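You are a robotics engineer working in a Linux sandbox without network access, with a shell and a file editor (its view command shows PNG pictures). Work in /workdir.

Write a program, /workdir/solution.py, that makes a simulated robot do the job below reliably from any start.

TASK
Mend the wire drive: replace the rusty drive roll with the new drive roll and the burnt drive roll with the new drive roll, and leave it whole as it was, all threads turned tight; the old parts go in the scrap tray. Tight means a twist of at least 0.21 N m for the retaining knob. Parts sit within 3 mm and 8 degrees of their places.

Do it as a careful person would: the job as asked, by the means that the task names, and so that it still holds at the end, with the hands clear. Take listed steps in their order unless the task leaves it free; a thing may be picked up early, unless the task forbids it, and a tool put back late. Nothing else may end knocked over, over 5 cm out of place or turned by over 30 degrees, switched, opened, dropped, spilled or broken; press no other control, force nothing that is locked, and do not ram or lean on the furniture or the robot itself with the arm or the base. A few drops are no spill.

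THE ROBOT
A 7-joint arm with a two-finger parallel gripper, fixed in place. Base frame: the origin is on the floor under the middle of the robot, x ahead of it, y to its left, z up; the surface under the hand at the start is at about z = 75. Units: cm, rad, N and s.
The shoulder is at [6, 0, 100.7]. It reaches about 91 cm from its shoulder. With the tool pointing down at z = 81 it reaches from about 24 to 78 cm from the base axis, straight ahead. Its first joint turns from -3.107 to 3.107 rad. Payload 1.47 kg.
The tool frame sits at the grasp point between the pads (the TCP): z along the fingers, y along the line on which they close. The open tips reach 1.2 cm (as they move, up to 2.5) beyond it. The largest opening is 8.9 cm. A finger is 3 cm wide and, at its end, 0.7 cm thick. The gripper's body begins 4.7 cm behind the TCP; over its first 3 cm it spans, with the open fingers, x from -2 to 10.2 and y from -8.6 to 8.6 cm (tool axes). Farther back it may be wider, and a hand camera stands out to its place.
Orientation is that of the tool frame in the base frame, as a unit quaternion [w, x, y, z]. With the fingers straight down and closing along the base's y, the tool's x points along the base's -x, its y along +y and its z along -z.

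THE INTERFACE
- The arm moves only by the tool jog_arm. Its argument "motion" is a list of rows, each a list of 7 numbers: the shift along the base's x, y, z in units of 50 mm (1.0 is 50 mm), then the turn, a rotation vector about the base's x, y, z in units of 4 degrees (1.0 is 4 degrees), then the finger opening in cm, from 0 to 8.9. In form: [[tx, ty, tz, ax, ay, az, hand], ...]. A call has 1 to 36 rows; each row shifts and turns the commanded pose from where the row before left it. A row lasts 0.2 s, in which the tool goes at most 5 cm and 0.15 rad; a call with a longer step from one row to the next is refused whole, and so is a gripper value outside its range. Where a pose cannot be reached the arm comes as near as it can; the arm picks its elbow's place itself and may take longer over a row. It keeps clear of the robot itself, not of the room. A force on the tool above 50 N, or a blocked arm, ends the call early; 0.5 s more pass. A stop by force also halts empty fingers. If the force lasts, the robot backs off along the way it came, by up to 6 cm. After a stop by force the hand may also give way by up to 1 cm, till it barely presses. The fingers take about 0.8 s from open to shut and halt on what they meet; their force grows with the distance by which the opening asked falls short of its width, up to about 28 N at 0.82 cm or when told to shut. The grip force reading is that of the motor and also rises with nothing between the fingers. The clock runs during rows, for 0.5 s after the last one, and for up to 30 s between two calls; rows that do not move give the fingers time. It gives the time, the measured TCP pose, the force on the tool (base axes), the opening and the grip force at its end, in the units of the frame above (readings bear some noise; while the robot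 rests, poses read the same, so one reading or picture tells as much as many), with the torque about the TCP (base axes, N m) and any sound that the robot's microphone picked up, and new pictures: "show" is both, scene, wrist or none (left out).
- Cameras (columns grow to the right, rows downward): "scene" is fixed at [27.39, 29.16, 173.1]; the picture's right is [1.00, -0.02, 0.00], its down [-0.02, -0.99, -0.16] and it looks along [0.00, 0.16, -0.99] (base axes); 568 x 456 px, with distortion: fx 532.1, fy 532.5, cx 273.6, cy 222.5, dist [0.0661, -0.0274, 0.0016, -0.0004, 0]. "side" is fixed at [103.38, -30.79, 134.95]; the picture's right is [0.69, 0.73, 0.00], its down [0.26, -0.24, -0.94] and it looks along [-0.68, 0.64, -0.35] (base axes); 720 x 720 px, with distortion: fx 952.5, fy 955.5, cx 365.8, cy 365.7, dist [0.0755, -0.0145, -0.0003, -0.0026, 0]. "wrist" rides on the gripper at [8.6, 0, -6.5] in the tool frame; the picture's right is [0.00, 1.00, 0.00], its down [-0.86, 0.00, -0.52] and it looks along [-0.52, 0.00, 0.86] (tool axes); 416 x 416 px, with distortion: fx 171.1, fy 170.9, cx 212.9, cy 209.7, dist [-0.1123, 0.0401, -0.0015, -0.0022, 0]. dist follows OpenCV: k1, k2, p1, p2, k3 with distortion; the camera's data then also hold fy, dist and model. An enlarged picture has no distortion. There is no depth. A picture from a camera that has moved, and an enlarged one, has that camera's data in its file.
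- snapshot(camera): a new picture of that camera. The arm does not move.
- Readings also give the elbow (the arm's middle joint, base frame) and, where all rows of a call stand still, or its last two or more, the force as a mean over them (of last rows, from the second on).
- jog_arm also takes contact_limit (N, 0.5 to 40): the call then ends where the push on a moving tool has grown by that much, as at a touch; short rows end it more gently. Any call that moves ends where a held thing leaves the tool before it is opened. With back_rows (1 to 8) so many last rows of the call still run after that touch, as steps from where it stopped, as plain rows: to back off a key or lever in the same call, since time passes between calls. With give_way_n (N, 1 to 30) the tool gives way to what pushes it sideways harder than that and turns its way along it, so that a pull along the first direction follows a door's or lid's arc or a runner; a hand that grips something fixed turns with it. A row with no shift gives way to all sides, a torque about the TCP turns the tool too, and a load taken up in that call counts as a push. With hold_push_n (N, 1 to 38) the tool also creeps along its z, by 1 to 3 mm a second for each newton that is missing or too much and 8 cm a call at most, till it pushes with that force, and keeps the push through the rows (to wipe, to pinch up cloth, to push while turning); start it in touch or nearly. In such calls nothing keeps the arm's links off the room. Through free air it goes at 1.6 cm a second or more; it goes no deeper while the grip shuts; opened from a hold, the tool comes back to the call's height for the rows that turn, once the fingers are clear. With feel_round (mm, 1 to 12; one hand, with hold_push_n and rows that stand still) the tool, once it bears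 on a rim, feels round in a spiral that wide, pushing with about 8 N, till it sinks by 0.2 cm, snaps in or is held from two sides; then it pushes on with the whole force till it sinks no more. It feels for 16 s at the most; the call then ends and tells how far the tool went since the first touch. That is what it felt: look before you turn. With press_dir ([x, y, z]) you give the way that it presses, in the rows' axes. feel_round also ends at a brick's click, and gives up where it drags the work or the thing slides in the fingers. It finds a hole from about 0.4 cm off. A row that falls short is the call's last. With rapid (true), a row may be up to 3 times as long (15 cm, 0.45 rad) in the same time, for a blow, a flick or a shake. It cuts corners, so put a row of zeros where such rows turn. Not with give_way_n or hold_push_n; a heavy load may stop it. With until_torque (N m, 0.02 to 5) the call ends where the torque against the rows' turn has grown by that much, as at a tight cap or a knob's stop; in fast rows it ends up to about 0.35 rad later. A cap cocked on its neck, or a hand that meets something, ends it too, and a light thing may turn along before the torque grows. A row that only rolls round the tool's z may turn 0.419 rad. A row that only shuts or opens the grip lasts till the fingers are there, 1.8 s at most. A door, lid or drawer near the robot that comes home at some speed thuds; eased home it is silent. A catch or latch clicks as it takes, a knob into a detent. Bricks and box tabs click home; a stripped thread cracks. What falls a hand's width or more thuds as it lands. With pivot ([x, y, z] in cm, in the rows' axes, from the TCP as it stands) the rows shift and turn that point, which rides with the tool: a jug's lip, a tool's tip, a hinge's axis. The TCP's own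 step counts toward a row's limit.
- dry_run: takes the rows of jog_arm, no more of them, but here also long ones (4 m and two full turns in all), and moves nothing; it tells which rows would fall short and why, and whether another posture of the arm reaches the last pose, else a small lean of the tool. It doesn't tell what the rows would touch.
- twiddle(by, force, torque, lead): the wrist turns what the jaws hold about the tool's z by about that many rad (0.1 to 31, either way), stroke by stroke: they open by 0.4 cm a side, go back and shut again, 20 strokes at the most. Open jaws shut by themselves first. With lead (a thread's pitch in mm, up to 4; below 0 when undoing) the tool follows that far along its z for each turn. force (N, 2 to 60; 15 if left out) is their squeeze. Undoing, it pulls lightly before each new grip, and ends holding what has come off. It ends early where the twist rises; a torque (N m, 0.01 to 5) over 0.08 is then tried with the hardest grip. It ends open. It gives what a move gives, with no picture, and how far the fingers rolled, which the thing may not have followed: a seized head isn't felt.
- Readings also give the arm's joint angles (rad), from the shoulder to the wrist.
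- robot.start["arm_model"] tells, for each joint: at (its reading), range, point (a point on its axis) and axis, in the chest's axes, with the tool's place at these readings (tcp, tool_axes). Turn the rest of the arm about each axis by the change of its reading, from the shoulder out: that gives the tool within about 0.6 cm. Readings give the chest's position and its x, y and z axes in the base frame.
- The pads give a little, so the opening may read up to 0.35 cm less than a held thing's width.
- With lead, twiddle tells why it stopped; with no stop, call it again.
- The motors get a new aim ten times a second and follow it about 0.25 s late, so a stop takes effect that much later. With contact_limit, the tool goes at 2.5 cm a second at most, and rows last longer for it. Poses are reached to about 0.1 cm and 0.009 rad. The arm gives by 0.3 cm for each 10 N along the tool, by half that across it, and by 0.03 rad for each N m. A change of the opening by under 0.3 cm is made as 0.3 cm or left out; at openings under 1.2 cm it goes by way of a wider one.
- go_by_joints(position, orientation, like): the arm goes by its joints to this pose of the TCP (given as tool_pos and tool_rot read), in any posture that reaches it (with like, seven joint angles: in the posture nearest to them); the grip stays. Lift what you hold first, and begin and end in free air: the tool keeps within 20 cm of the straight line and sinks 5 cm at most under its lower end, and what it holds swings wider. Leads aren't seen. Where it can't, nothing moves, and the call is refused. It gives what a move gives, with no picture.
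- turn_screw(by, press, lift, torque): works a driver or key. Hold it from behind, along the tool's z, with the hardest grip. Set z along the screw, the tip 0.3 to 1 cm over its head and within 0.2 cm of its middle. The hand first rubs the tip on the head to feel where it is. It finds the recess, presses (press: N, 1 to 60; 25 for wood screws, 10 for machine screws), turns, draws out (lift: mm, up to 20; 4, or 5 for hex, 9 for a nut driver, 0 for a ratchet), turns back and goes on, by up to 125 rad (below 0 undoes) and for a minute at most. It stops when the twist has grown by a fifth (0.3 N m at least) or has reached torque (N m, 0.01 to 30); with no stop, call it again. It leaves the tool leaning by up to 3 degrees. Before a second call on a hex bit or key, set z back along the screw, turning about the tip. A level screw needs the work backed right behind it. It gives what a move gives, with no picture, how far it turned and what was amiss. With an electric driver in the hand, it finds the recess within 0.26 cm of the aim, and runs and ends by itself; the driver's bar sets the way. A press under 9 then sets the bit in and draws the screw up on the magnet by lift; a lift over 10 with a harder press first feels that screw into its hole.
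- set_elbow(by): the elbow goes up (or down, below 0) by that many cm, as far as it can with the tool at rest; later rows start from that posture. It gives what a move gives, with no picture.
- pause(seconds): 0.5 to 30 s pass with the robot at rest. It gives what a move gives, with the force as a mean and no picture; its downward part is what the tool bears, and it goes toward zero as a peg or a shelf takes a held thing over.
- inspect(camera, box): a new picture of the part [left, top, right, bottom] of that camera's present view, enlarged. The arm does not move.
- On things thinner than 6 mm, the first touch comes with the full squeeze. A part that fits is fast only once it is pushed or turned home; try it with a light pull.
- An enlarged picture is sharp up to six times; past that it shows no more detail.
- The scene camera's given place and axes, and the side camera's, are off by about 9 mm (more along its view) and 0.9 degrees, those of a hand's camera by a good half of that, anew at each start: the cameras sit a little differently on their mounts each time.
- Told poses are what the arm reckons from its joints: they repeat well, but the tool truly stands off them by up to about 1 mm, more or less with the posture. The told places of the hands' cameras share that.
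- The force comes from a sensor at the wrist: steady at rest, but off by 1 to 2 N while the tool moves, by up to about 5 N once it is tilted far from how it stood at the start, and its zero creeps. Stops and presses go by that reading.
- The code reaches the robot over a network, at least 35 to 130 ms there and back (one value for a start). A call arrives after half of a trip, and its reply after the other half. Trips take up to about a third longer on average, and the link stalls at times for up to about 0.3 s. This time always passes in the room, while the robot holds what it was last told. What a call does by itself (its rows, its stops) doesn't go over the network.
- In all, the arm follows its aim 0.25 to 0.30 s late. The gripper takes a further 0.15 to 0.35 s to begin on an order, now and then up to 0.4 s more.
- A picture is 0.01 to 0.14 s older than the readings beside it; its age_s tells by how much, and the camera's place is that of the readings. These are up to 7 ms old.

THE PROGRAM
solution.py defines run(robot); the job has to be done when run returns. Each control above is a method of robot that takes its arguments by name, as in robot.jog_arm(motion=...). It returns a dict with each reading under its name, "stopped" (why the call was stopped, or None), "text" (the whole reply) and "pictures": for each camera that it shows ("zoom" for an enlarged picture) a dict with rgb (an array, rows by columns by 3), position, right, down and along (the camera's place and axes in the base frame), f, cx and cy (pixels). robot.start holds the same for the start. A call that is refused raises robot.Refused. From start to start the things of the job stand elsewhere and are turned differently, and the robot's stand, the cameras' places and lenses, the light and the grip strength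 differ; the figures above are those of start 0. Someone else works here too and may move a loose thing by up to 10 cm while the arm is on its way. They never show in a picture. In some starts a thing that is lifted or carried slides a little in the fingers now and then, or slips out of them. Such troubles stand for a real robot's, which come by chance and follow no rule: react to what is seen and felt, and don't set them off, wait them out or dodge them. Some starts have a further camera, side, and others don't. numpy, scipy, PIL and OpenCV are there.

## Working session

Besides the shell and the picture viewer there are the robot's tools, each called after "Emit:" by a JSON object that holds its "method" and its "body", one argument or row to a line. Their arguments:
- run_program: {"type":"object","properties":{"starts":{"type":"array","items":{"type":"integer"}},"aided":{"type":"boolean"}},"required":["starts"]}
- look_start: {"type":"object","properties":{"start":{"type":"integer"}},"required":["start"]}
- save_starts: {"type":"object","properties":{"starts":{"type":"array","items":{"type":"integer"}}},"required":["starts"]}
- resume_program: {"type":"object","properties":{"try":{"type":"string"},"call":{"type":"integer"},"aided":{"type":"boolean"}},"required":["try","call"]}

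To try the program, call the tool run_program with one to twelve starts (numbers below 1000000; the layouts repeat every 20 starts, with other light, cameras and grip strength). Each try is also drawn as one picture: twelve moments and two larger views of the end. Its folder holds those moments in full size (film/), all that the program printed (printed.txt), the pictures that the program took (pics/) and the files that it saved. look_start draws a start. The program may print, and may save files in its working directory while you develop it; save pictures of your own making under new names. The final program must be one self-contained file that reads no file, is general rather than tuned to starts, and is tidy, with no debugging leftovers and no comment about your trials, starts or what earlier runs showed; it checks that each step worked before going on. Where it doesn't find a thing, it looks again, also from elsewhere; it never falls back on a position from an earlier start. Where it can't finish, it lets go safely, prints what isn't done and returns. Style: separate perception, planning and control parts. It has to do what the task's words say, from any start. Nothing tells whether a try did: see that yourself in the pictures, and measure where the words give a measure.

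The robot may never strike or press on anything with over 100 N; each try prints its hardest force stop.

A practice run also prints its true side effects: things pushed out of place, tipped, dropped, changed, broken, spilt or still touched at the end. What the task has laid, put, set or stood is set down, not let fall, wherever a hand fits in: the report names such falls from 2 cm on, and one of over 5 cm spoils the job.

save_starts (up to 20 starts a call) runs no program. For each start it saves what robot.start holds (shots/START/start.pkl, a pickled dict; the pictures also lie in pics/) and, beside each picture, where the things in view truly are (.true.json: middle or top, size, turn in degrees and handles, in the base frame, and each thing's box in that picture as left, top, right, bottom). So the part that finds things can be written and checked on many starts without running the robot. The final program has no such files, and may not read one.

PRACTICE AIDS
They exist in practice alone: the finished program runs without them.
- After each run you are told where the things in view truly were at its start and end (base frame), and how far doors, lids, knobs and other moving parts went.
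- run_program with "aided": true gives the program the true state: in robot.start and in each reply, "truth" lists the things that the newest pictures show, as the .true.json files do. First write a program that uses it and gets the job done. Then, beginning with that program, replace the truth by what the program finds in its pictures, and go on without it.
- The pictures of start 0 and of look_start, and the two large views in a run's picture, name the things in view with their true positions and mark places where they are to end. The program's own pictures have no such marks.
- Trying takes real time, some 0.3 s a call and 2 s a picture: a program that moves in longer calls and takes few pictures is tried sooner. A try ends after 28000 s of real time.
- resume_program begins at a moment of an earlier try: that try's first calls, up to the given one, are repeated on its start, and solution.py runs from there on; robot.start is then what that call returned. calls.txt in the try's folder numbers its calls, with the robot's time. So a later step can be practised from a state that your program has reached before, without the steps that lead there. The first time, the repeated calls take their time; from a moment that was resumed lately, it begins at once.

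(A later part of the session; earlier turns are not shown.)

```bash
cd /workdir; cat src/d_find*
```

```text
# ----------------------------------------------------------------------------------------------
# Perception: finding the things
# ----------------------------------------------------------------------------------------------

class Plan:
    """A view laid out on a level plane: square, rows along y, with the scale in px per cm."""

    def __init__(self, view, centre, half, scale):
        self.centre, self.scale = np.array(centre, float), scale
        self.half = int(half * scale)
        span = np.arange(-self.half, self.half + 1) / scale
        self.points = self.centre + np.stack([*np.meshgrid(span, span), np.zeros((len(span),) * 2)],
                                             -1)
        pixels = view.project(self.points)
        density = view.lens.f[0] / max(5.0, view.camera.p[2] - centre[2]) / scale
        image = cv2.GaussianBlur(view.rgb, (0, 0), max(0.5, 0.4 * density))
        self.rgb = view.sample(pixels, image)
        ahead = view.camera.inverse()(self.points)[..., 2] > 3
        coarse = self.points[::4, ::4]
        seen = view.sees(coarse.reshape(-1, 3)).reshape(coarse.shape[:2])
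        seen = np.repeat(np.repeat(seen, 4, 0), 4, 1)[:len(span), :len(span)]
        self.seen = seen & ahead & view.lens.shows(pixels)

    def point(self, column, row):
        return self.centre + np.array([column - self.half, row - self.half, 0]) / self.scale

    def best_match(self, values, picture, x_range, y_range, yaws):
        """Where a picture, given as a function of x and y, is most like the values."""
        x, y = np.meshgrid(np.arange(*x_range, 1 / self.scale), np.arange(*y_range, 1 / self.scale))
        template = cv2.GaussianBlur(picture(x, y).astype(np.float32), (0, 0), 0.7)
        values = np.where(self.seen, values, values[self.seen].mean()).astype(np.float32)
        best, pose = -1.0, None
        for yaw in yaws:
            to_plan = cv2.getRotationMatrix2D((self.half, self.half), -yaw / DEG, 1.0)
            turned = cv2.warpAffine(values, to_plan, values.shape, borderValue=float(values.mean()),
                                    flags=cv2.INTER_LINEAR | cv2.WARP_INVERSE_MAP)
            scores = cv2.matchTemplate(turned, template, cv2.TM_CCOEFF_NORMED)
            _, score, _, corner = cv2.minMaxLoc(scores)
            if score > best:
                origin = np.array(corner) - np.array([x_range[0], y_range[0]]) * self.scale
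                best, pose = score, Pose.level(self.point(*to_plan @ [*origin, 1]), yaw)
        return best, pose


def ground_of(view, z):
    """The middle and half the width of what a view shows of a level plane."""
    camera = view.camera
    height = camera.p[2] - z
    ahead = camera.axis[:2] / max(0.7, -camera.axis[2])
    half = min(55.0, 1.1 * height * view.lens.size.max() / 2 / view.lens.f[0])
    return np.r_[camera.p[:2] + height * ahead, z], max(half, 22.0)


def spot_drive(view):
    """The score and rough pose of what looks most like the drive."""
    plan = Plan(view, *ground_of(view, SURFACE_Z - FOOT_Z), scale=2.5)
    return plan.best_match(plan.rgb.mean(-1), DRIVE.picture, (-11.6, 11.7), (-6.8, 9.3),
                           np.arange(0, 360, 4) * DEG)


LYING = np.r_[2.0, 2.0, 0.03, 0.1 * DEG, 0.1 * DEG, 10 * DEG]
UNKNOWN = np.r_[2.0, 2.0, 1.0, 2 * DEG, 2 * DEG, 10 * DEG]


def fit_drive(view, guess, spread=LYING, reach=0.0):
    """The drive's pose in one view, and the share of the gears' teeth that bear it out."""
    pose = guess
    if reach:
        edges = Edges(view, DRIVE.rough, guess)
        if len(edges.points) < 30:
            return guess, 0.0
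        shift = edges.best_shift(reach)
        ray = unit(guess.p - view.camera.p)
        pose = guess.shifted(shift - ray * shift[2] / ray[2])
        pose = fit([view], DRIVE.rough, pose, spread, (0.6, 0.45, 0.3), guess)
    pose = fit([view], DRIVE.rough, pose, spread, (0.25, 0.15), guess)
    pose = fit([view], DRIVE.fine, pose, spread, (0.1, 0.06), guess)
    return pose, support([view], DRIVE.gears, pose)


def calibrate(sightings, mount, drive):
    """The hand camera's true place on its mount and the drive's pose, from views of the drive.

    Each sighting is a view and the drive's pose in its camera's axes.
    """
    prior = Pose.level([*drive.p[:2], SURFACE_Z - FOOT_Z], drive.yaw)
    spread = np.r_[3.0, 3.0, 1.0, 0.5 * DEG, 0.5 * DEG, 10 * DEG]
    matches = [Edges(view, DRIVE.fine, view.camera @ seen).match(0.06) for view, seen in sightings]
    for tolerance in (1.0, 0.2, 0.05, 0.03):
        drive, mount = adjust(matches, drive, prior, spread, tolerance, mount)
    for view, _ in sightings:
        view.camera = view.told @ mount
    return mount, drive


def colour_on(views, pose, radius, z, blockers=()):
    """The median colour on a circle about a pose's z axis."""
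    points, colours = circle((0, 0, z), radius, 48).points, []
    for view in views:
        seen = view.sees(pose(points))
        if blockers:
            seen &= ~hidden_by(blockers, points, pose.inverse()(view.camera.p), 0.1)
        colours += list(view.sample(view.project(pose(points))[None], view.rgb)[0][seen])
    return np.median(colours, axis=0) if colours else np.ones(3)


def roll_state(colour):
    """Rust is brown and burnt steel violet; a new roll is grey, or mirrors the light blue above."""
    red, green, blue = colour / colour.mean()
    return "rusty" if red - green > 0.25 else "burnt" if blue > 1.08 and green < 0.96 else "new"


def is_black(colour):
    return colour.max() < 0.6 and np.ptp(colour) < 0.35 * colour.mean()


def spot_rounds(view, kind, centre, half, count=6):
    """Scores and places of what looks most like a part's top face, on the centre's level."""
    plan = Plan(view, centre, half, scale=8)
    image = np.sqrt(plan.rgb + 20) * 20
    gx, gy = (cv2.Sobel(image, cv2.CV_32F, *order) / 8 for order in ((1, 0), (0, 1)))
    rings = [kind.radius] + ([1.05] if kind.bore else [])
    evidence = [[] for _ in rings]
    roughness = 0

    def at(values, radius, a):
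        shift = np.array([[1, 0, -radius * plan.scale * np.cos(a)],
                          [0, 1, -radius * plan.scale * np.sin(a)]])
        return cv2.warpAffine(values, shift, values.shape)

    for a in np.arange(24) * np.pi / 12:
        out = np.linalg.norm(gx * np.cos(a) + gy * np.sin(a), axis=-1)
        round_about = np.linalg.norm(gy * np.cos(a) - gx * np.sin(a), axis=-1)
        edge = np.sqrt(np.clip((out - round_about) / 15, 0, 1)).astype(np.float32) * plan.seen
        for found, radius in zip(evidence, rings):
            found.append(np.max([at(edge, radius * s, a) for s in (0.86, 0.93, 1, 1.07)], axis=0))
        busy = np.clip(np.hypot(out, round_about) / 25, 0, 1).astype(np.float32)
        roughness = roughness + at(busy, 0.74 * kind.radius if kind.bore else 0.7, a) / 24
    score = np.prod([np.mean(found, axis=0) for found in evidence], axis=0) ** (1 / len(rings))
    score = cv2.GaussianBlur(score * (1 - roughness), (0, 0), 1.0)
    rows, columns = np.nonzero((score == ndimage.maximum_filter(score, 17)) & (score > 0.25))
    order = np.argsort(-score[rows, columns])[:count]
    return [(float(score[r, c]), plan.point(c, r)) for r, c in zip(rows[order], columns[order])]


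RESTING = np.r_[1.0, 1.0, 1.0, 20 * DEG, 20 * DEG, 30 * DEG]


def fit_part(views, kind, guess, spread, reaches=(0.3, 0.2, 0.1), prior=None):
    """A part's pose near a guess, and the share of its face's edges that bear it out."""
    prior = prior or guess
    pose = fit(views, kind.rough, guess, spread, reaches, prior)
    pose = fit(views, kind.fine, pose, spread, (0.06, 0.04, 0.04), prior)
    return pose, support(views, kind.face, pose, 0.03)


def fit_standing(view, kind, top):
    """A part whose top face is near a point; a roll may lean and be turned any way."""
    if not kind.bore:
        guess = Pose(top - kind.height * UP)
        guess = guess.shifted(Edges(view, kind.rough, guess).best_shift(1.0))
        return fit_part([view], kind, guess, RESTING)
    results = []
    leans = [np.zeros(3)] + [20 * DEG * d for d in circle((0, 0, 0), 1, 6).points]
    for lean in leans:
        for yaw in np.arange(3) * HEX_STEP / 3:
            axes = turn(lean) @ turn(UP * yaw)
            guess = Pose(top - kind.height * axes[:, 2], axes)
            results.append(fit_part([view], kind, guess, RESTING, (0.5, 0.35, 0.2, 0.1)))
            if results[-1][1] > 0.9:
                return results[-1]
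    return max(results, key=lambda result: result[1])


def fit_fallen(views, kind, near):
    """A part whose middle is near a point, however it lies, and the share that bears it out."""
    span = np.arange(-1.8, 1.9, 0.15)
    middles = near + np.stack(np.meshgrid(span, span, span), -1).reshape(-1, 3)
    lookups, guesses = {}, []
    for axis in directions(100)[:50 if kind.bore else 100]:
        pose, total = Pose(near - axis * kind.height / 2, swing(UP, axis)), 0
        for view in views:
            shifts, scores = Edges(view, kind.contour, pose).shift_scores(2.2, 0.13)
            if view not in lookups:
                local, there = view.camera.inverse()(near), view.camera.inverse()(middles)
                seen_shifts = there[:, :2] * local[2] / there[:, 2:] - local[:2]
                lookups[view] = cKDTree(shifts).query(seen_shifts)[1]
            total = total + scores[lookups[view]]
        guesses.append((total.max(), pose.shifted(middles[total.argmax()] - near)))
    results = []
    for _, guess in sorted(guesses, key=lambda guess: -guess[0])[:8]:
        for spin in np.arange(3 if kind.bore else 1) * HEX_STEP / 3:
            pose = fit(views, kind.contour, guess @ Pose.level((0, 0, 0), spin), RESTING,
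                       (0.35, 0.25, 0.15, 0.1, 0.06))
            results.append((kind.facing(pose, UP), support(views, kind.contour, pose)))
    return max(results, key=lambda result: result[1])


def spot_changes(before, after, centre, half):
    """Points on the centre's level where two views from the same place differ over a part's size."""
    plans = [Plan(view, centre, half, scale=6) for view in (before, after)]
    old, new = (np.sqrt(plan.rgb + 20) * 20 for plan in plans)
    near = np.ones((3, 3), np.uint8)
    excess = np.maximum(new - cv2.dilate(old, near), cv2.erode(old, near) - new).max(-1)
    change = np.clip((excess - 5) / 15, 0, 1) * (plans[0].seen & plans[1].seen)
    score = cv2.GaussianBlur(change.astype(np.float32), (0, 0), 1.2 * plans[0].scale)
    rows, columns = np.nonzero((score == ndimage.maximum_filter(score, 19)) & (score > 0.12))
    return [plans[0].point(column, row) for row, column in zip(rows, columns)]


def levelled(pose):
    """A pose that is level within what a picture can tell, made quite level."""
    return Pose.level(pose.p, pose.yaw) if pose.axis[2] > np.cos(4 * DEG) else pose


IN_HAND = np.r_[0.5, 0.05, 0.5, 2 * DEG, 15 * DEG, 10 * DEG]


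def fit_held(view, kind, held):
    """A held part's pose in the tool frame, which may have slid from the one expected."""
    tool, results = view.hand[0], []
    for pitch in np.array([0, 12, -12, 25, -25, 40, -40]) * DEG:
        axes = turn([0, pitch, 0]) @ held.R
        guess = tool @ Pose(kind.middle(held) - axes[:, 2] * kind.height / 2, axes)
        for start in (guess, guess.shifted(Edges(view, kind.rough, guess).best_shift(1.2))):
            pose, _ = fit_part([view], kind, start, IN_HAND, prior=guess)
            results.append((tool.inverse() @ pose, support([view], kind.fine, pose, 0.025)))
        if max(share for _, share in results) > 0.75:
            break
    return max(results, key=lambda result: result[1])


def spot_tray(view, floor_z):
    """The score and pose of what looks most like the red tray; its long side is along y."""
    plan = Plan(view, *ground_of(view, floor_z + TRAY_RIM), scale=4)
    red, green, blue = np.moveaxis(plan.rgb, -1, 0)
    redness = np.clip(((red - np.maximum(green, blue)) / (red + 10) - 0.25) / 0.25, 0, 1)

    def picture(x, y):
        return 1.0 * ((np.abs(x) < TRAY_SIZE[0] / 2) & (np.abs(y) < TRAY_SIZE[1] / 2))

    ranges = [(-half - 1.5, half + 1.6) for half in TRAY_SIZE / 2]
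    redness += np.random.default_rng(0).normal(0, 0.02, redness.shape)
    score, pose = plan.best_match(redness, picture, *ranges, np.arange(0, 180, 2) * DEG)
    return score, pose.shifted(-TRAY_RIM * UP)


class Sweep:
    """A view without distortion, made ready to be compared with others plane by plane."""

    BLIND = 500.0

    def __init__(self, view):
        (fx, fy), (cx, cy) = view.lens.f, view.lens.centre
        self.eye, self.size = view.camera.p, tuple(int(n) for n in view.lens.size)
        self.rays = view.camera.R @ np.linalg.inv([[fx, 0, cx], [0, fy, cy], [0, 0, 1]])
        self.detail = (view.smooth - cv2.GaussianBlur(view.smooth, (0, 0), 4)) / view.smooth.mean()
        self.detail *= 200
        columns, rows = np.meshgrid(*(np.arange(4, n, 8) for n in self.size))
        far = self.eye + 25 * unit(self.through(columns.ravel(), rows.ravel()))
        blind = ndimage.binary_dilation(~view.sees(far).reshape(rows.shape), iterations=2)
        self.blind = cv2.resize(blind.astype(np.uint8), self.size) > 0

    def through(self, columns, rows):
        """The rays through pixels."""
        return np.c_[columns, rows, np.ones(len(rows))] @ self.rays.T

    def mismatch(self, other, z):
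        """How unlike each pixel is to the other view, if what it shows lies at height z."""
        onto = np.outer(self.eye - other.eye, self.rays[2]) / (z - self.eye[2]) + self.rays
        image = np.where(other.blind[..., None], np.float32(self.BLIND), other.detail)
        warped = cv2.warpPerspective(image, np.linalg.inv(other.rays) @ onto, self.size,
                                     flags=cv2.INTER_LINEAR | cv2.WARP_INVERSE_MAP,
                                     borderValue=(self.BLIND,) * 3)
        return cv2.blur(np.abs(warped - self.detail).sum(-1), (7, 7))


def raised_points(views, floor_z, highest):
    """Points on the edges of whatever stands on the floor.

    The first view is the middle one; the others follow in pairs, taken from opposite sides of it.
    """
    first, *others = (Sweep(view) for view in views)
    height = first.eye[2]
    levels = height - 1 / np.linspace(1 / height, 1 / (height - highest), 96)
    costs = np.array([sum(np.minimum(first.mismatch(a, z), first.mismatch(b, z))
                          for a, b in zip(others[::2], others[1::2])) / 2 for z in levels])
    best, least = costs.argmin(0), costs.min(0)
    energy = cv2.blur(np.abs(first.detail).sum(-1), (7, 7))
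    slope = np.hypot(*np.gradient(first.detail, axis=(0, 1))).sum(-1)
    on_edge = (slope > 3) & (slope > 0.8 * ndimage.maximum_filter(slope, 5)) & ~first.blind
    sure = (least < 0.65 * energy) & (least < 0.7 * costs[levels < floor_z + 0.3].min(0))
    rows, columns = np.nonzero(on_edge & sure & (best < len(levels) - 1)
                               & (levels[best] > floor_z + 0.6))
    rays = first.through(columns, rows)
    points = first.eye + rays * ((levels[best[rows, columns]] - height) / rays[:, 2])[:, None]
    points = points[cKDTree(points).query_ball_point(points, 0.6, return_length=True) >= 6]
    return points[np.unique(np.round(points / 0.2), axis=0, return_index=True)[1]]


def filled_out(points, floor_z):
    """The points, and more round the tall ones: glass shows little but its foot and highlights."""
    tall = points[points[:, 2] > floor_z + 6.5]
    if len(tall) == 0:
        return points
    gaps, nearest = cKDTree(tall[:, :2]).query(points[:, :2])
    under = np.c_[points[:, :2], tall[nearest, 2] + 1.0][gaps < 2.2]
    return np.vstack([points] + [under + shift for shift in circle((0, 0, 0), 0.4, 6).points])


class Eyes:
    """The cameras. The mount is where the hand's camera truly sits, against where it is told."""

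    def __init__(self, robot, arm):
        self.robot, self.arm, self.mount = robot, arm, Pose()
        picture = self.snapshot("wrist")
        self.lens, self.on_tool = Lens(picture), arm.pose.inverse() @ told_pose(picture)

    def snapshot(self, camera):
        return self.robot.snapshot(camera=camera)["pictures"][camera]

    def overview(self):
        return View(self.snapshot("scene"))

    def hand_view(self, picture, past_load=True):
        solids, load = gripper_solids(self.arm.width), self.arm.load
        if load and past_load:
            solids.append(Cylinder(load.held.p, load.kind.radius + 0.3, (-5, load.held.p[2] + 0.3)))
        return View(picture, self.mount, (self.arm.pose, solids))

    def wide(self):
        return self.hand_view(self.snapshot("wrist"))

    def close_up(self, point, half, past_load=True):
        """An enlarged view that reaches about half to each side of a point."""
        local = (self.arm.pose @ self.on_tool @ self.mount).inverse()(point)
        rim = self.lens.project(local + circle((0, 0, 0), half, 8).points)
        size = int(np.clip(np.ptp(rim, axis=0).max(), 30, self.lens.size.min()))
        corner = np.clip((rim.min(0) + rim.max(0) - size) / 2, 0, self.lens.size - size).astype(int)
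        reply = self.robot.inspect(camera="wrist", box=[int(v) for v in (*corner, *corner + size)])
        return self.hand_view(reply["pictures"]["zoom"], past_load)
```

```bash
cd /workdir; cat src/e_plan* src/f_control*
```

```text
# ----------------------------------------------------------------------------------------------
# Planning
# ----------------------------------------------------------------------------------------------

SHOULDER = np.array([6.0, 0.0, 100.7])
WRIST_BEHIND, WRIST_INSIDE, WRIST_REACH = 24.7, 7.6, 63.6
WRIST_ROLL = 155 * DEG
YAWS = np.arange(0, 360, 5) * DEG


def bearing(point):
    return np.arctan2(*(point - SHOULDER)[1::-1])


def wrist_roll(tool):
    return wrap(tool.yaw - bearing(tool.p))


def in_reach(tool):
    flange = tool.p - WRIST_BEHIND * tool.axis
    out = heading(bearing(flange))
    wrist = flange - WRIST_INSIDE * unit(out - tool.axis * (out @ tool.axis))
    return np.linalg.norm(wrist - SHOULDER) < WRIST_REACH


def leaned_into_reach(tool, pivot=None):
    """The tool pose, with the fingers tipped outwards about a point as far as the reach needs."""
    pivot = tool.p if pivot is None else pivot
    hinge = np.cross(heading(bearing(tool.p)), UP)
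    for angle in np.arange(0, 31) * DEG:
        lean = turn(hinge * angle)
        leaned = Pose(pivot + lean @ (tool.p - pivot), lean @ tool.R)
        if in_reach(leaned):
            break
    return leaned


def lookout(yaw):
    """A tool pose near the robot, from where the hand's camera overlooks the bench."""
    return Pose.hanging(SHOULDER + 34 * heading(yaw) + 6 * UP, yaw)


def path(start, goal, roll, shift_step, turn_step):
    """Tool poses along a straight line that turn the way round that the wrist's roll allows."""
    rolling = wrist_roll(goal) - roll - wrap(wrist_roll(start) - roll)
    if abs(wrap(rolling)) < 5 * DEG:
        rolling = wrap(rolling)
    twist = rolling + wrap(bearing(goal.p) - bearing(start.p))
    first, last = (rotvec_of(swing(-UP, pose.axis)) for pose in (start, goal))
    count = int(max(np.linalg.norm(goal.p - start.p) / shift_step,
                    (abs(twist) + np.linalg.norm(last - first)) / turn_step)) + 1
    return [Pose(start.p + s * (goal.p - start.p),
                 turn(first + s * (last - first)) @ Pose.hanging(goal.p, start.yaw + s * twist).R)
            for s in np.linspace(0, 1, count + 1)]


class Bench:
    """What is known of the room round the drive, and the tool poses that follow from it.

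    Mounted counts the parts on each shaft.
    """

    def __init__(self, drive):
        self.drive = drive
        self.first_seen = drive
        self.mounted = {-SHAFT_X: 2, SHAFT_X: 2}
        x, z = np.meshgrid(np.arange(-45, 35, 1.0), np.arange(0, 26, 1.0))
        behind = np.stack([x, FREE_BEHIND + 0.2 * z, FOOT_Z + z], -1).reshape(-1, 3)
        self.backdrop = drive(behind)
        self.body = np.vstack([solid.cover(0.3) for solid in drive_solids()])

    @property
    def floor_z(self):
        return self.drive.p[2] + FOOT_Z

    @property
    def travel_z(self):
        return self.drive.p[2] + 8.5

    @property
    def facing(self):
        """The hand's yaw with the camera over the pressure rollers."""
        return self.drive.yaw + np.pi / 2

    def safe_z(self, tool):
        """The travelling height, raised by as much as a leaning tool's camera may hang down."""
        return self.travel_z + max(0.0, 10.3 * np.sin(tool.tilt) - 4.7 * np.cos(tool.tilt) - 3.2)

    def on_shaft(self, x, z=0.0):
        return self.drive @ Pose([x, 0, z])

    def knob_spot(self, x):
        """Where a shaft's knob waits: far from the bench's edge, if the upright hand gets there."""
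        tool = Pose.hanging(self.drive(KNOB_STAND + 7.5 * UP), self.facing)
        return KNOB_STAND if in_reach(tool) else deck_corner(-x)

    def over_drive(self, points, margin=0.0):
        return (np.abs(self.drive.inverse()(points)[..., :2] - DECK_MIDDLE) < DECK_HALF + margin).all(-1)

    def landing(self, eye, point):
        """Where the middle of a part would rest that is seen from the eye in line with a point."""
        ray = (point - eye) / (eye - point)[2]
        line = eye + ray * (eye[2] - np.arange(self.travel_z, self.floor_z + 1.3, -0.2))[:, None]
        free = distance_to(drive_solids(), self.drive.inverse()(line)) > 1.0
        return line[-1] if free.all() else line[free.argmin()]

    def has_room_for(self, kind, pose):
        """Whether a part could lie like this, neither in the drive nor under the bench."""
        depth = -distance_to(drive_solids(), (self.drive.inverse() @ pose)(kind.rim_points)).min()
        return depth < 0.6 and kind.bottom(pose) > self.floor_z - 1.8

    def is_mounted(self, kind, point):
        """Whether a part of this kind at a point is one that is known to be on a shaft."""
        return any(np.linalg.norm((self.on_shaft(x).p - point)[:2]) < 1.5
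                   for x, count in self.mounted.items() if count > (kind is KNOB))

    def obstacles(self):
        """Points on top of the drive, of what is on its shafts and of the board behind it."""
        shafts = [solid.cover(0.3) for x, count in self.mounted.items()
                  for solid in shaft_solids(x, count)]
        return np.vstack([self.drive(np.vstack([self.body, *shafts])), self.backdrop])

    def allows(self, point):
        """Whether the hand may go to a point."""
        return (self.first_seen.inverse()(point)[1] < FREE_BEHIND - 1
                and 25 < np.linalg.norm((point - SHOULDER)[:2]) < 82)

    def looking_at(self, point, height=13.0, ahead=5.0):
        """A tool pose from which the camera looks almost straight down on a point."""
        room = FREE_BEHIND - self.first_seen.inverse()(point)[1]
        ahead = max(ahead, 9.0 - room)
        yaw = bearing(point) + np.clip(wrap(self.facing - bearing(point)), -np.pi / 2, np.pi / 2)
        tcp = np.r_[(point - ahead * heading(yaw))[:2], max(point[2] + height, self.travel_z)]
        return leaned_into_reach(Pose.hanging(tcp, yaw))

    def calibration_poses(self):
        target = self.drive([0, 1.5, 0])
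        for yaw, pitch in [(0, 0), (0, 25), (80, 20), (80, 0), (-80, 0), (-80, 20)]:
            tool = Pose.hanging(target, self.facing + yaw * DEG)
            tool = tool @ Pose(R=turn([0, pitch * DEG, 0])) @ Pose([0, 0, -11.2])
            if abs(wrist_roll(tool)) < WRIST_ROLL:
                yield leaned_into_reach(tool, target)

    def watch_points(self):
        """Points on the bench about which a part that slips may come to rest."""
        return self.first_seen([(x, 2.0, FOOT_Z / 2) for x in (-17, 0, 17)])

    def route(self, start, goal):
        """Tool poses that lead over the things to above a goal, and turn clear of the board."""
        height = max(self.safe_z(start), self.safe_z(goal))
        ends = [end.shifted(UP * max(0.0, height - end.p[2])) for end in (start, goal)]
        if abs(wrap(goal.yaw - start.yaw)) > 20 * DEG:
            back = self.first_seen.R[:, 1]
            ends[1:1] = [end.shifted(-back * max(0.0, (end.p - self.first_seen.p) @ back - 6))
                         for end in ends]
        return [leaned_into_reach(end) for end in ends]

    def hop(self, start, goal, load):
        """Tool poses that take an upright knob low between its stand and a shaft, or None."""
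        ends = [self.drive.inverse() @ end @ load.held for end in (start, goal)]
        near, far = sorted(ends, key=lambda end: np.linalg.norm((end.p - KNOB_STAND)[:2]))
        if (load.kind is KNOB and max(end.tilt for end in (start, goal, *ends)) < 8 * DEG
                and np.linalg.norm((near.p - KNOB_STAND)[:2]) < 1
                and np.hypot(abs(far.p[0]) - SHAFT_X, far.p[1]) < 1):
            return [tool.shifted(UP * max(0.0, STUD_TOP + 0.6 - end.p[2]))
                    for tool, end in zip((start, goal), ends)]
        return None

    def drawn_back(self, tool):
        """The tool pose moved back along the fingers to the travelling height."""
        distance = max(0.0, self.travel_z - tool.p[2]) / max(0.4, np.cos(tool.tilt))
        return leaned_into_reach(tool.shifted(-distance * tool.axis))


def clearance(tool, opening, points, enough=1.0):
    """The least distance between the hand, on its way in, and points over its fingertips."""
    local = tool.inverse()(points)
    local = local[(local[:, 2] < tip_reach(opening) + 0.1) & (np.abs(local[:, :2]) < 12).all(1)]
    return min(enough, distance_to(hand_solids(opening), local).min()) if len(local) else enough


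def fingertips(kind):
    half = kind.width / 2 + 0.7
    return np.array(rectangle((-1.5, 1.5), (-half, half), tip_reach(kind.width)))


def grip_is_fit(kind, held):
    """Whether a part held like this can be put on its shaft; a knob is also turned in that grip."""
    lean, offset = (4 * DEG, 0.3) if kind is KNOB else (15 * DEG, 0.8)
    return (held.inverse()(fingertips(kind))[:, 2].min() > 0.1 and held.axis[2] < -np.cos(lean)
            and abs(held.p[0] - kind.grip_shift) < offset)


def grasp_at(kind, point, axes, shift, depth):
    """The tool pose with a point between the pads, shift towards the camera and depth from the tips."""
    return Pose(point - axes @ [shift, 0, tip_reach(kind.width) - depth], axes)


def straight_grasp(kind, part, yaw):
    axes = swing(UP, part.axis) @ Pose.hanging(part.p, yaw).R
    return grasp_at(kind, kind.grip_point(part), axes, kind.grip_shift,
                    kind.grip_height - kind.tip_height)


def grasps(kind, part, floor_z):
    """Tool poses that pinch a part across its axis, with the fingertips over what it rests on."""
    point, lying = kind.grip_point(part), part.tilt > 35 * DEG
    if lying:
        up, yaws = UP, np.arctan2(part.axis[1], part.axis[0]) + np.array([0, np.pi])
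        room, deepest = point[2] - kind.bottom(part) - 0.25, 0.9
    else:
        up, yaws, deepest = part.axis * np.sign(part.axis[2]), YAWS, np.inf
        room = kind.grip_height - kind.tip_height if part.axis[2] > 0 else 0.4
    for pitch in np.array([0, 12, -12, 24, -24] + [36, -36] * bool(lying)) * DEG:
        shifts = [0.0, 0.6, -0.6] if lying else [-0.6 * np.sign(pitch) or kind.grip_shift]
        for shift in shifts:
            corner = (1.5 + shift * np.sign(pitch)) * abs(np.sin(pitch))
            depth = min(deepest, (room - corner) / np.cos(pitch))
            for yaw in yaws if depth > (0.5 if lying else 0.0) else []:
                axes = swing(UP, up) @ Pose.hanging(point, yaw).R @ turn([0, pitch, 0])
                tool = grasp_at(kind, point, axes, shift, depth)
                sunk = floor_z + 0.2 - tool(fingertips(kind))[:, 2].min()
                yield tool.shifted(-np.clip(sunk, 0, 0.4) * tool.axis)


def plan_grasp(kind, part, floor_z, points, seen, failed):
    """The best grasp that is unlike those that failed, or None if none leaves the hand room.

    Of the points, those only seen may belong to things that are taller than they look.
    """
    best = (-np.inf, None)
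    points = np.vstack([points, seen])
    points = points[np.linalg.norm((points - part.p)[:, :2], axis=1) < 22]
    if_tall = np.c_[seen[::3, :2], np.full(len(seen[::3]), floor_z + 11)]
    for tool in grasps(kind, part, floor_z):
        held = tool.inverse() @ part
        askew = held.tilt if kind.bore else np.arccos(np.clip(-held.axis[2], -1, 1))
        skew = abs(wrap(held.yaw + np.pi / 2, HEX_STEP)) if kind.bore and askew < 0.5 else 0.0
        if part.axis[2] < -np.cos(35 * DEG):
            askew *= 3
        cost = (4 * abs(tool.R[2, 1]) + 0.2 * skew + 0.02 * wrist_roll(tool) ** 2
                + (0.35 if kind.bore else 0.7) * (askew > 3 * DEG) + 0.3 * askew)
        if (1.5 - cost < best[0] or tool.tilt > 37 * DEG or abs(wrist_roll(tool)) > WRIST_ROLL
                or not in_reach(tool.shifted(-4 * tool.axis))
                or any(angle_between(tool, other) < 11 * DEG
                       and np.linalg.norm(tool.p - other.p) < 0.5 for other in failed)):
            continue
        room = clearance(tool, kind.wide, points, enough=1.5)
        if room > -0.4:
            merit = (np.sqrt(room) if room > 0 else 10 * room - 1) - cost
            merit += 0.2 * max(-1.0, clearance(tool, kind.wide, if_tall))
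            best = max(best, (merit, tool), key=lambda option: option[0])
    return best[1]


def plan_mounting(kind, held, goal, points):
    """The tool pose that puts a held part on its shaft with the most room round the fingers."""
    steps = np.arange(6) * HEX_STEP if kind.bore else YAWS
    tools = [goal @ Pose.level((0, 0, 0), step) @ held.inverse() for step in steps]
    tools = [tool for tool in tools if abs(wrist_roll(tool)) < WRIST_ROLL]
    return max(tools, key=lambda tool: clearance(tool, kind.width + 0.5, points)
               - 0.2 * abs(wrap(tool.yaw - goal.yaw - np.pi / 2)))


def standing_on(kind, held, point, axes):
    """The tool pose with about these axes that sets a held part down on a point."""
    axes = leaned_into_reach(Pose(point - axes @ held.p + 1.5 * UP, axes), point).R
    part = Pose(R=axes) @ held
    return Pose(point - np.r_[part.p[:2], kind.bottom(part)], axes)


def plan_setting_down(kind, held, point, points, near_yaw):
    """The tool pose that sets a held part down as upright as it can, with room round the hand."""
    levelling = rotvec_of(swing(held.axis, -UP))
    angle, best = np.linalg.norm(levelling), (-np.inf, None)
    for lean in np.r_[np.arange(min(angle, 60 * DEG), 0, -6 * DEG), 0]:
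        for yaw in YAWS[::2]:
            axes = Pose.hanging(point, yaw).R @ turn(unit(levelling) * lean)
            tool = standing_on(kind, held, point, axes)
            askew = np.arccos(np.clip((tool @ held).axis[2], -1, 1))
            cost = 2 * askew + 0.1 * abs(wrap(yaw - near_yaw))
            awkward = (tool(fingertips(kind))[:, 2].min() < point[2] + 0.1
                       or not in_reach(tool.shifted(1.0 * UP)))
            if (1 - cost < best[0] or (lean and awkward)
                    or abs(wrist_roll(tool)) > WRIST_ROLL - lean):
                continue
            room = clearance(tool, kind.wide, points)
            best = max(best, (room - 3 * (room < 0.1) - cost, tool), key=lambda option: option[0])
    return best[1]


def deck_corner(side):
    return DECK_CORNER * [np.sign(side), 1, 1]


def tray_rim(tray):
    return tray(np.vstack([polygon(rectangle((-x, x), (-y, y), TRAY_RIM), 0.3).points
                           for x, y in (TRAY_SIZE / 2 - TRAY_WALL, TRAY_SIZE / 2 - 0.15)]))


def tray_spots(tray, taken):
    """Places on the tray's floor for a roll, the freest first."""
    spots = tray([(0, y, TRAY_FLOOR) for y in (-2.9, 2.9, -4.2, 4.2, 0)])

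    def merit(index):
        gaps = [np.linalg.norm((spots[index] - other)[:2]) for other in taken]
        return min(gaps + [5.5]) - 0.3 * (index > 1) + 0.01 * np.linalg.norm(spots[index] - SHOULDER)

    return [spots[index] for index in sorted(range(len(spots)), key=merit, reverse=True)]


# ----------------------------------------------------------------------------------------------
# Control
# ----------------------------------------------------------------------------------------------

class Trouble(Exception):
    """A step did not work; the cost is what that takes from the tries that are left for it."""

    cost = 1


class NotFound(Trouble):
    """A whole search has been in vain."""

    cost = 3


class Part:
    """A loose part: its pose where last known, and its pose in the tool frame while it is held."""

    def __init__(self, kind, state="", pose=None):
        self.kind, self.state, self.pose, self.held = kind, state, pose, None
        self.name = f"{state} {kind.name}".strip()
        self.fallen, self.failed_grasps = False, []


class Arm:
    """Moves the tool and the fingers, and checks that they did as they were told.

    The pose is the one measured, the aim the one commanded.
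    """

    ROWS = 36
    SETTLING_ROWS = 3
    TOUCH = 3.0
    SQUEEZE = 0.4
    UPRIGHT = [-0.4, 0.0, 1.5, 0.0, 1.3, 0.0]

    def __init__(self, robot):
        self.robot, self.load = robot, None
        self.read(robot.start)
        self.aim, self.opening = self.pose, min(self.width, FULL_OPENING)

    def read(self, reply):
        w, x, y, z = reply["tool_rot"]
        self.pose = Pose(reply["tool_pos"], Rotation.from_quat([x, y, z, w]).as_matrix())
        self.width, self.joints = reply["gripper_width"], reply["joint angles"]
        self.moment, self.grip_force = np.array(reply["moment"]), reply["grip_force"]
        self.stopped = reply.get("stopped") or ""

    def is_at(self, goal, shift=0.4, angle=2.5 * DEG):
        return np.linalg.norm(goal.p - self.pose.p) < shift and angle_between(self.pose, goal) < angle

    @property
    def wound_up(self):
        """Whether the elbow has drifted so far that a joint is near its stop."""
        return np.abs(self.joints[0:5:2]).max() > 2.6

    def holds(self, kind):
        return self.grip_force > 3 and abs(self.width - kind.width) < 0.3

    def jog(self, poses, **options):
        """Lead the aim through poses, one to a row, until something stops the arm."""
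        for first in range(0, len(poses), self.ROWS):
            leg = [self.aim] + poses[first:first + self.ROWS]
            rows = [[*(b.p - a.p) / 5, *rotvec_of(b.R @ a.R.T) / (4 * DEG), self.opening]
                    for a, b in zip(leg, leg[1:])]
            self.read(self.robot.jog_arm(motion=np.array(rows).tolist(), **options))
            followed = not self.stopped and self.is_at(leg[-1])
            self.aim = leg[-1] if followed else self.pose
            self.check_load()
            if not followed:
                return

    def check_load(self):
        load = self.load
        if load:
            load.pose = self.pose @ load.held
            if not self.holds(load.kind):
                self.load, load.fallen = None, True
                raise Trouble(f"the {load.name} slipped out of the fingers")

    def go(self, goal, shift_step, **options):
        for _ in range(2):
            poses = path(self.aim, goal, -self.joints[6], shift_step, 0.13)[1:]
            self.jog(poses + poses[-1:] * self.SETTLING_ROWS, **options)
            if self.stopped or self.is_at(goal):
                break
        error = self.aim.inverse() @ self.pose
        self.aim = self.aim.nudged(0.25 * np.r_[error.p, rotvec_of(error.R)])

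    def move(self, *goals, shift_step=2.5):
        """Go through free air."""
        for goal in goals:
            if not self.is_at(goal, 0.15, 0.8 * DEG):
                self.go(goal, shift_step)
                if not self.is_at(goal, 0.8, 4 * DEG):
                    raise Trouble(f"the arm fell short ({self.stopped or 'out of reach'})")

    def approach(self, goal):
        """Go slowly where the hand is near things."""
        self.go(goal, 0.3, contact_limit=self.TOUCH)
        if not self.is_at(goal):
            raise Trouble("the hand met something on its way")

    def probe(self, shift, shift_step=0.1, limit=TOUCH):
        """Go on by a shift until the tool touches something. Tells whether it did."""
        shares = np.linspace(0, 1, int(np.linalg.norm(shift) / shift_step) + 2)[1:]
        self.jog([self.aim.shifted(share * shift) for share in shares], contact_limit=limit)
        return bool(self.stopped)

    def feel_in(self):
        """Feel round for the way down, and end with the held part resting lightly."""
        self.jog([self.aim] * 10, hold_push_n=8, feel_round=3, press_dir=[0, 0, -1])
        if not self.stopped:
            self.probe(-0.5 * UP, shift_step=0.05, limit=2.0)

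    def set_opening(self, opening):
        self.load, self.opening = None, min(opening, FULL_OPENING)
        self.jog([self.aim] * 2)

    def take(self, part, pose):
        """Close the fingers on a part, only so far that they cannot flick it away if it slips."""
        self.set_opening(part.kind.width - self.SQUEEZE)
        if not self.holds(part.kind):
            self.jog([self.aim] * 3)
        if not self.holds(part.kind):
            self.set_opening(max(self.width, part.kind.width) + 0.9)
            raise Trouble(f"the fingers missed the {part.name}")
        self.carry(part, pose)

    def carry(self, part, pose):
        self.load, self.opening = part, part.kind.width - self.SQUEEZE
        part.pose, part.held = pose, part.kind.facing(self.pose.inverse() @ pose, -UP)
        part.fallen, part.failed_grasps = False, []

    def unwind(self):
        """Change to the posture with the elbow up, near the robot and high over the bench."""
        goal = lookout(bearing(self.pose.p))
        self.move(goal)
        x, y, z, w = Rotation.from_matrix(goal.R).as_quat()
        self.read(self.robot.go_by_joints(position=goal.p.tolist(), orientation=[w, x, y, z],
                                          like=[goal.yaw, *self.UPRIGHT]))
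        self.aim = self.pose

    def twiddle(self, **options):
        self.load = None
        self.read(self.robot.twiddle(force=30, **options))
        self.aim, self.opening = self.pose, min(self.width, FULL_OPENING)
        return self.stopped

    def bears_twist(self, twist):
        """Whether what the open fingers stand round holds against a clockwise twist."""
        opening, zero = self.opening, self.moment[2]
        self.set_opening(0.0)
        felt = 0.0
        for _ in range(12):
            self.jog([self.aim @ Pose.level((0, 0, 0), 0.5 * DEG)] * 3)
            felt = self.moment[2] - zero
            if felt >= twist:
                break
        self.set_opening(opening)
        return felt >= twist
```

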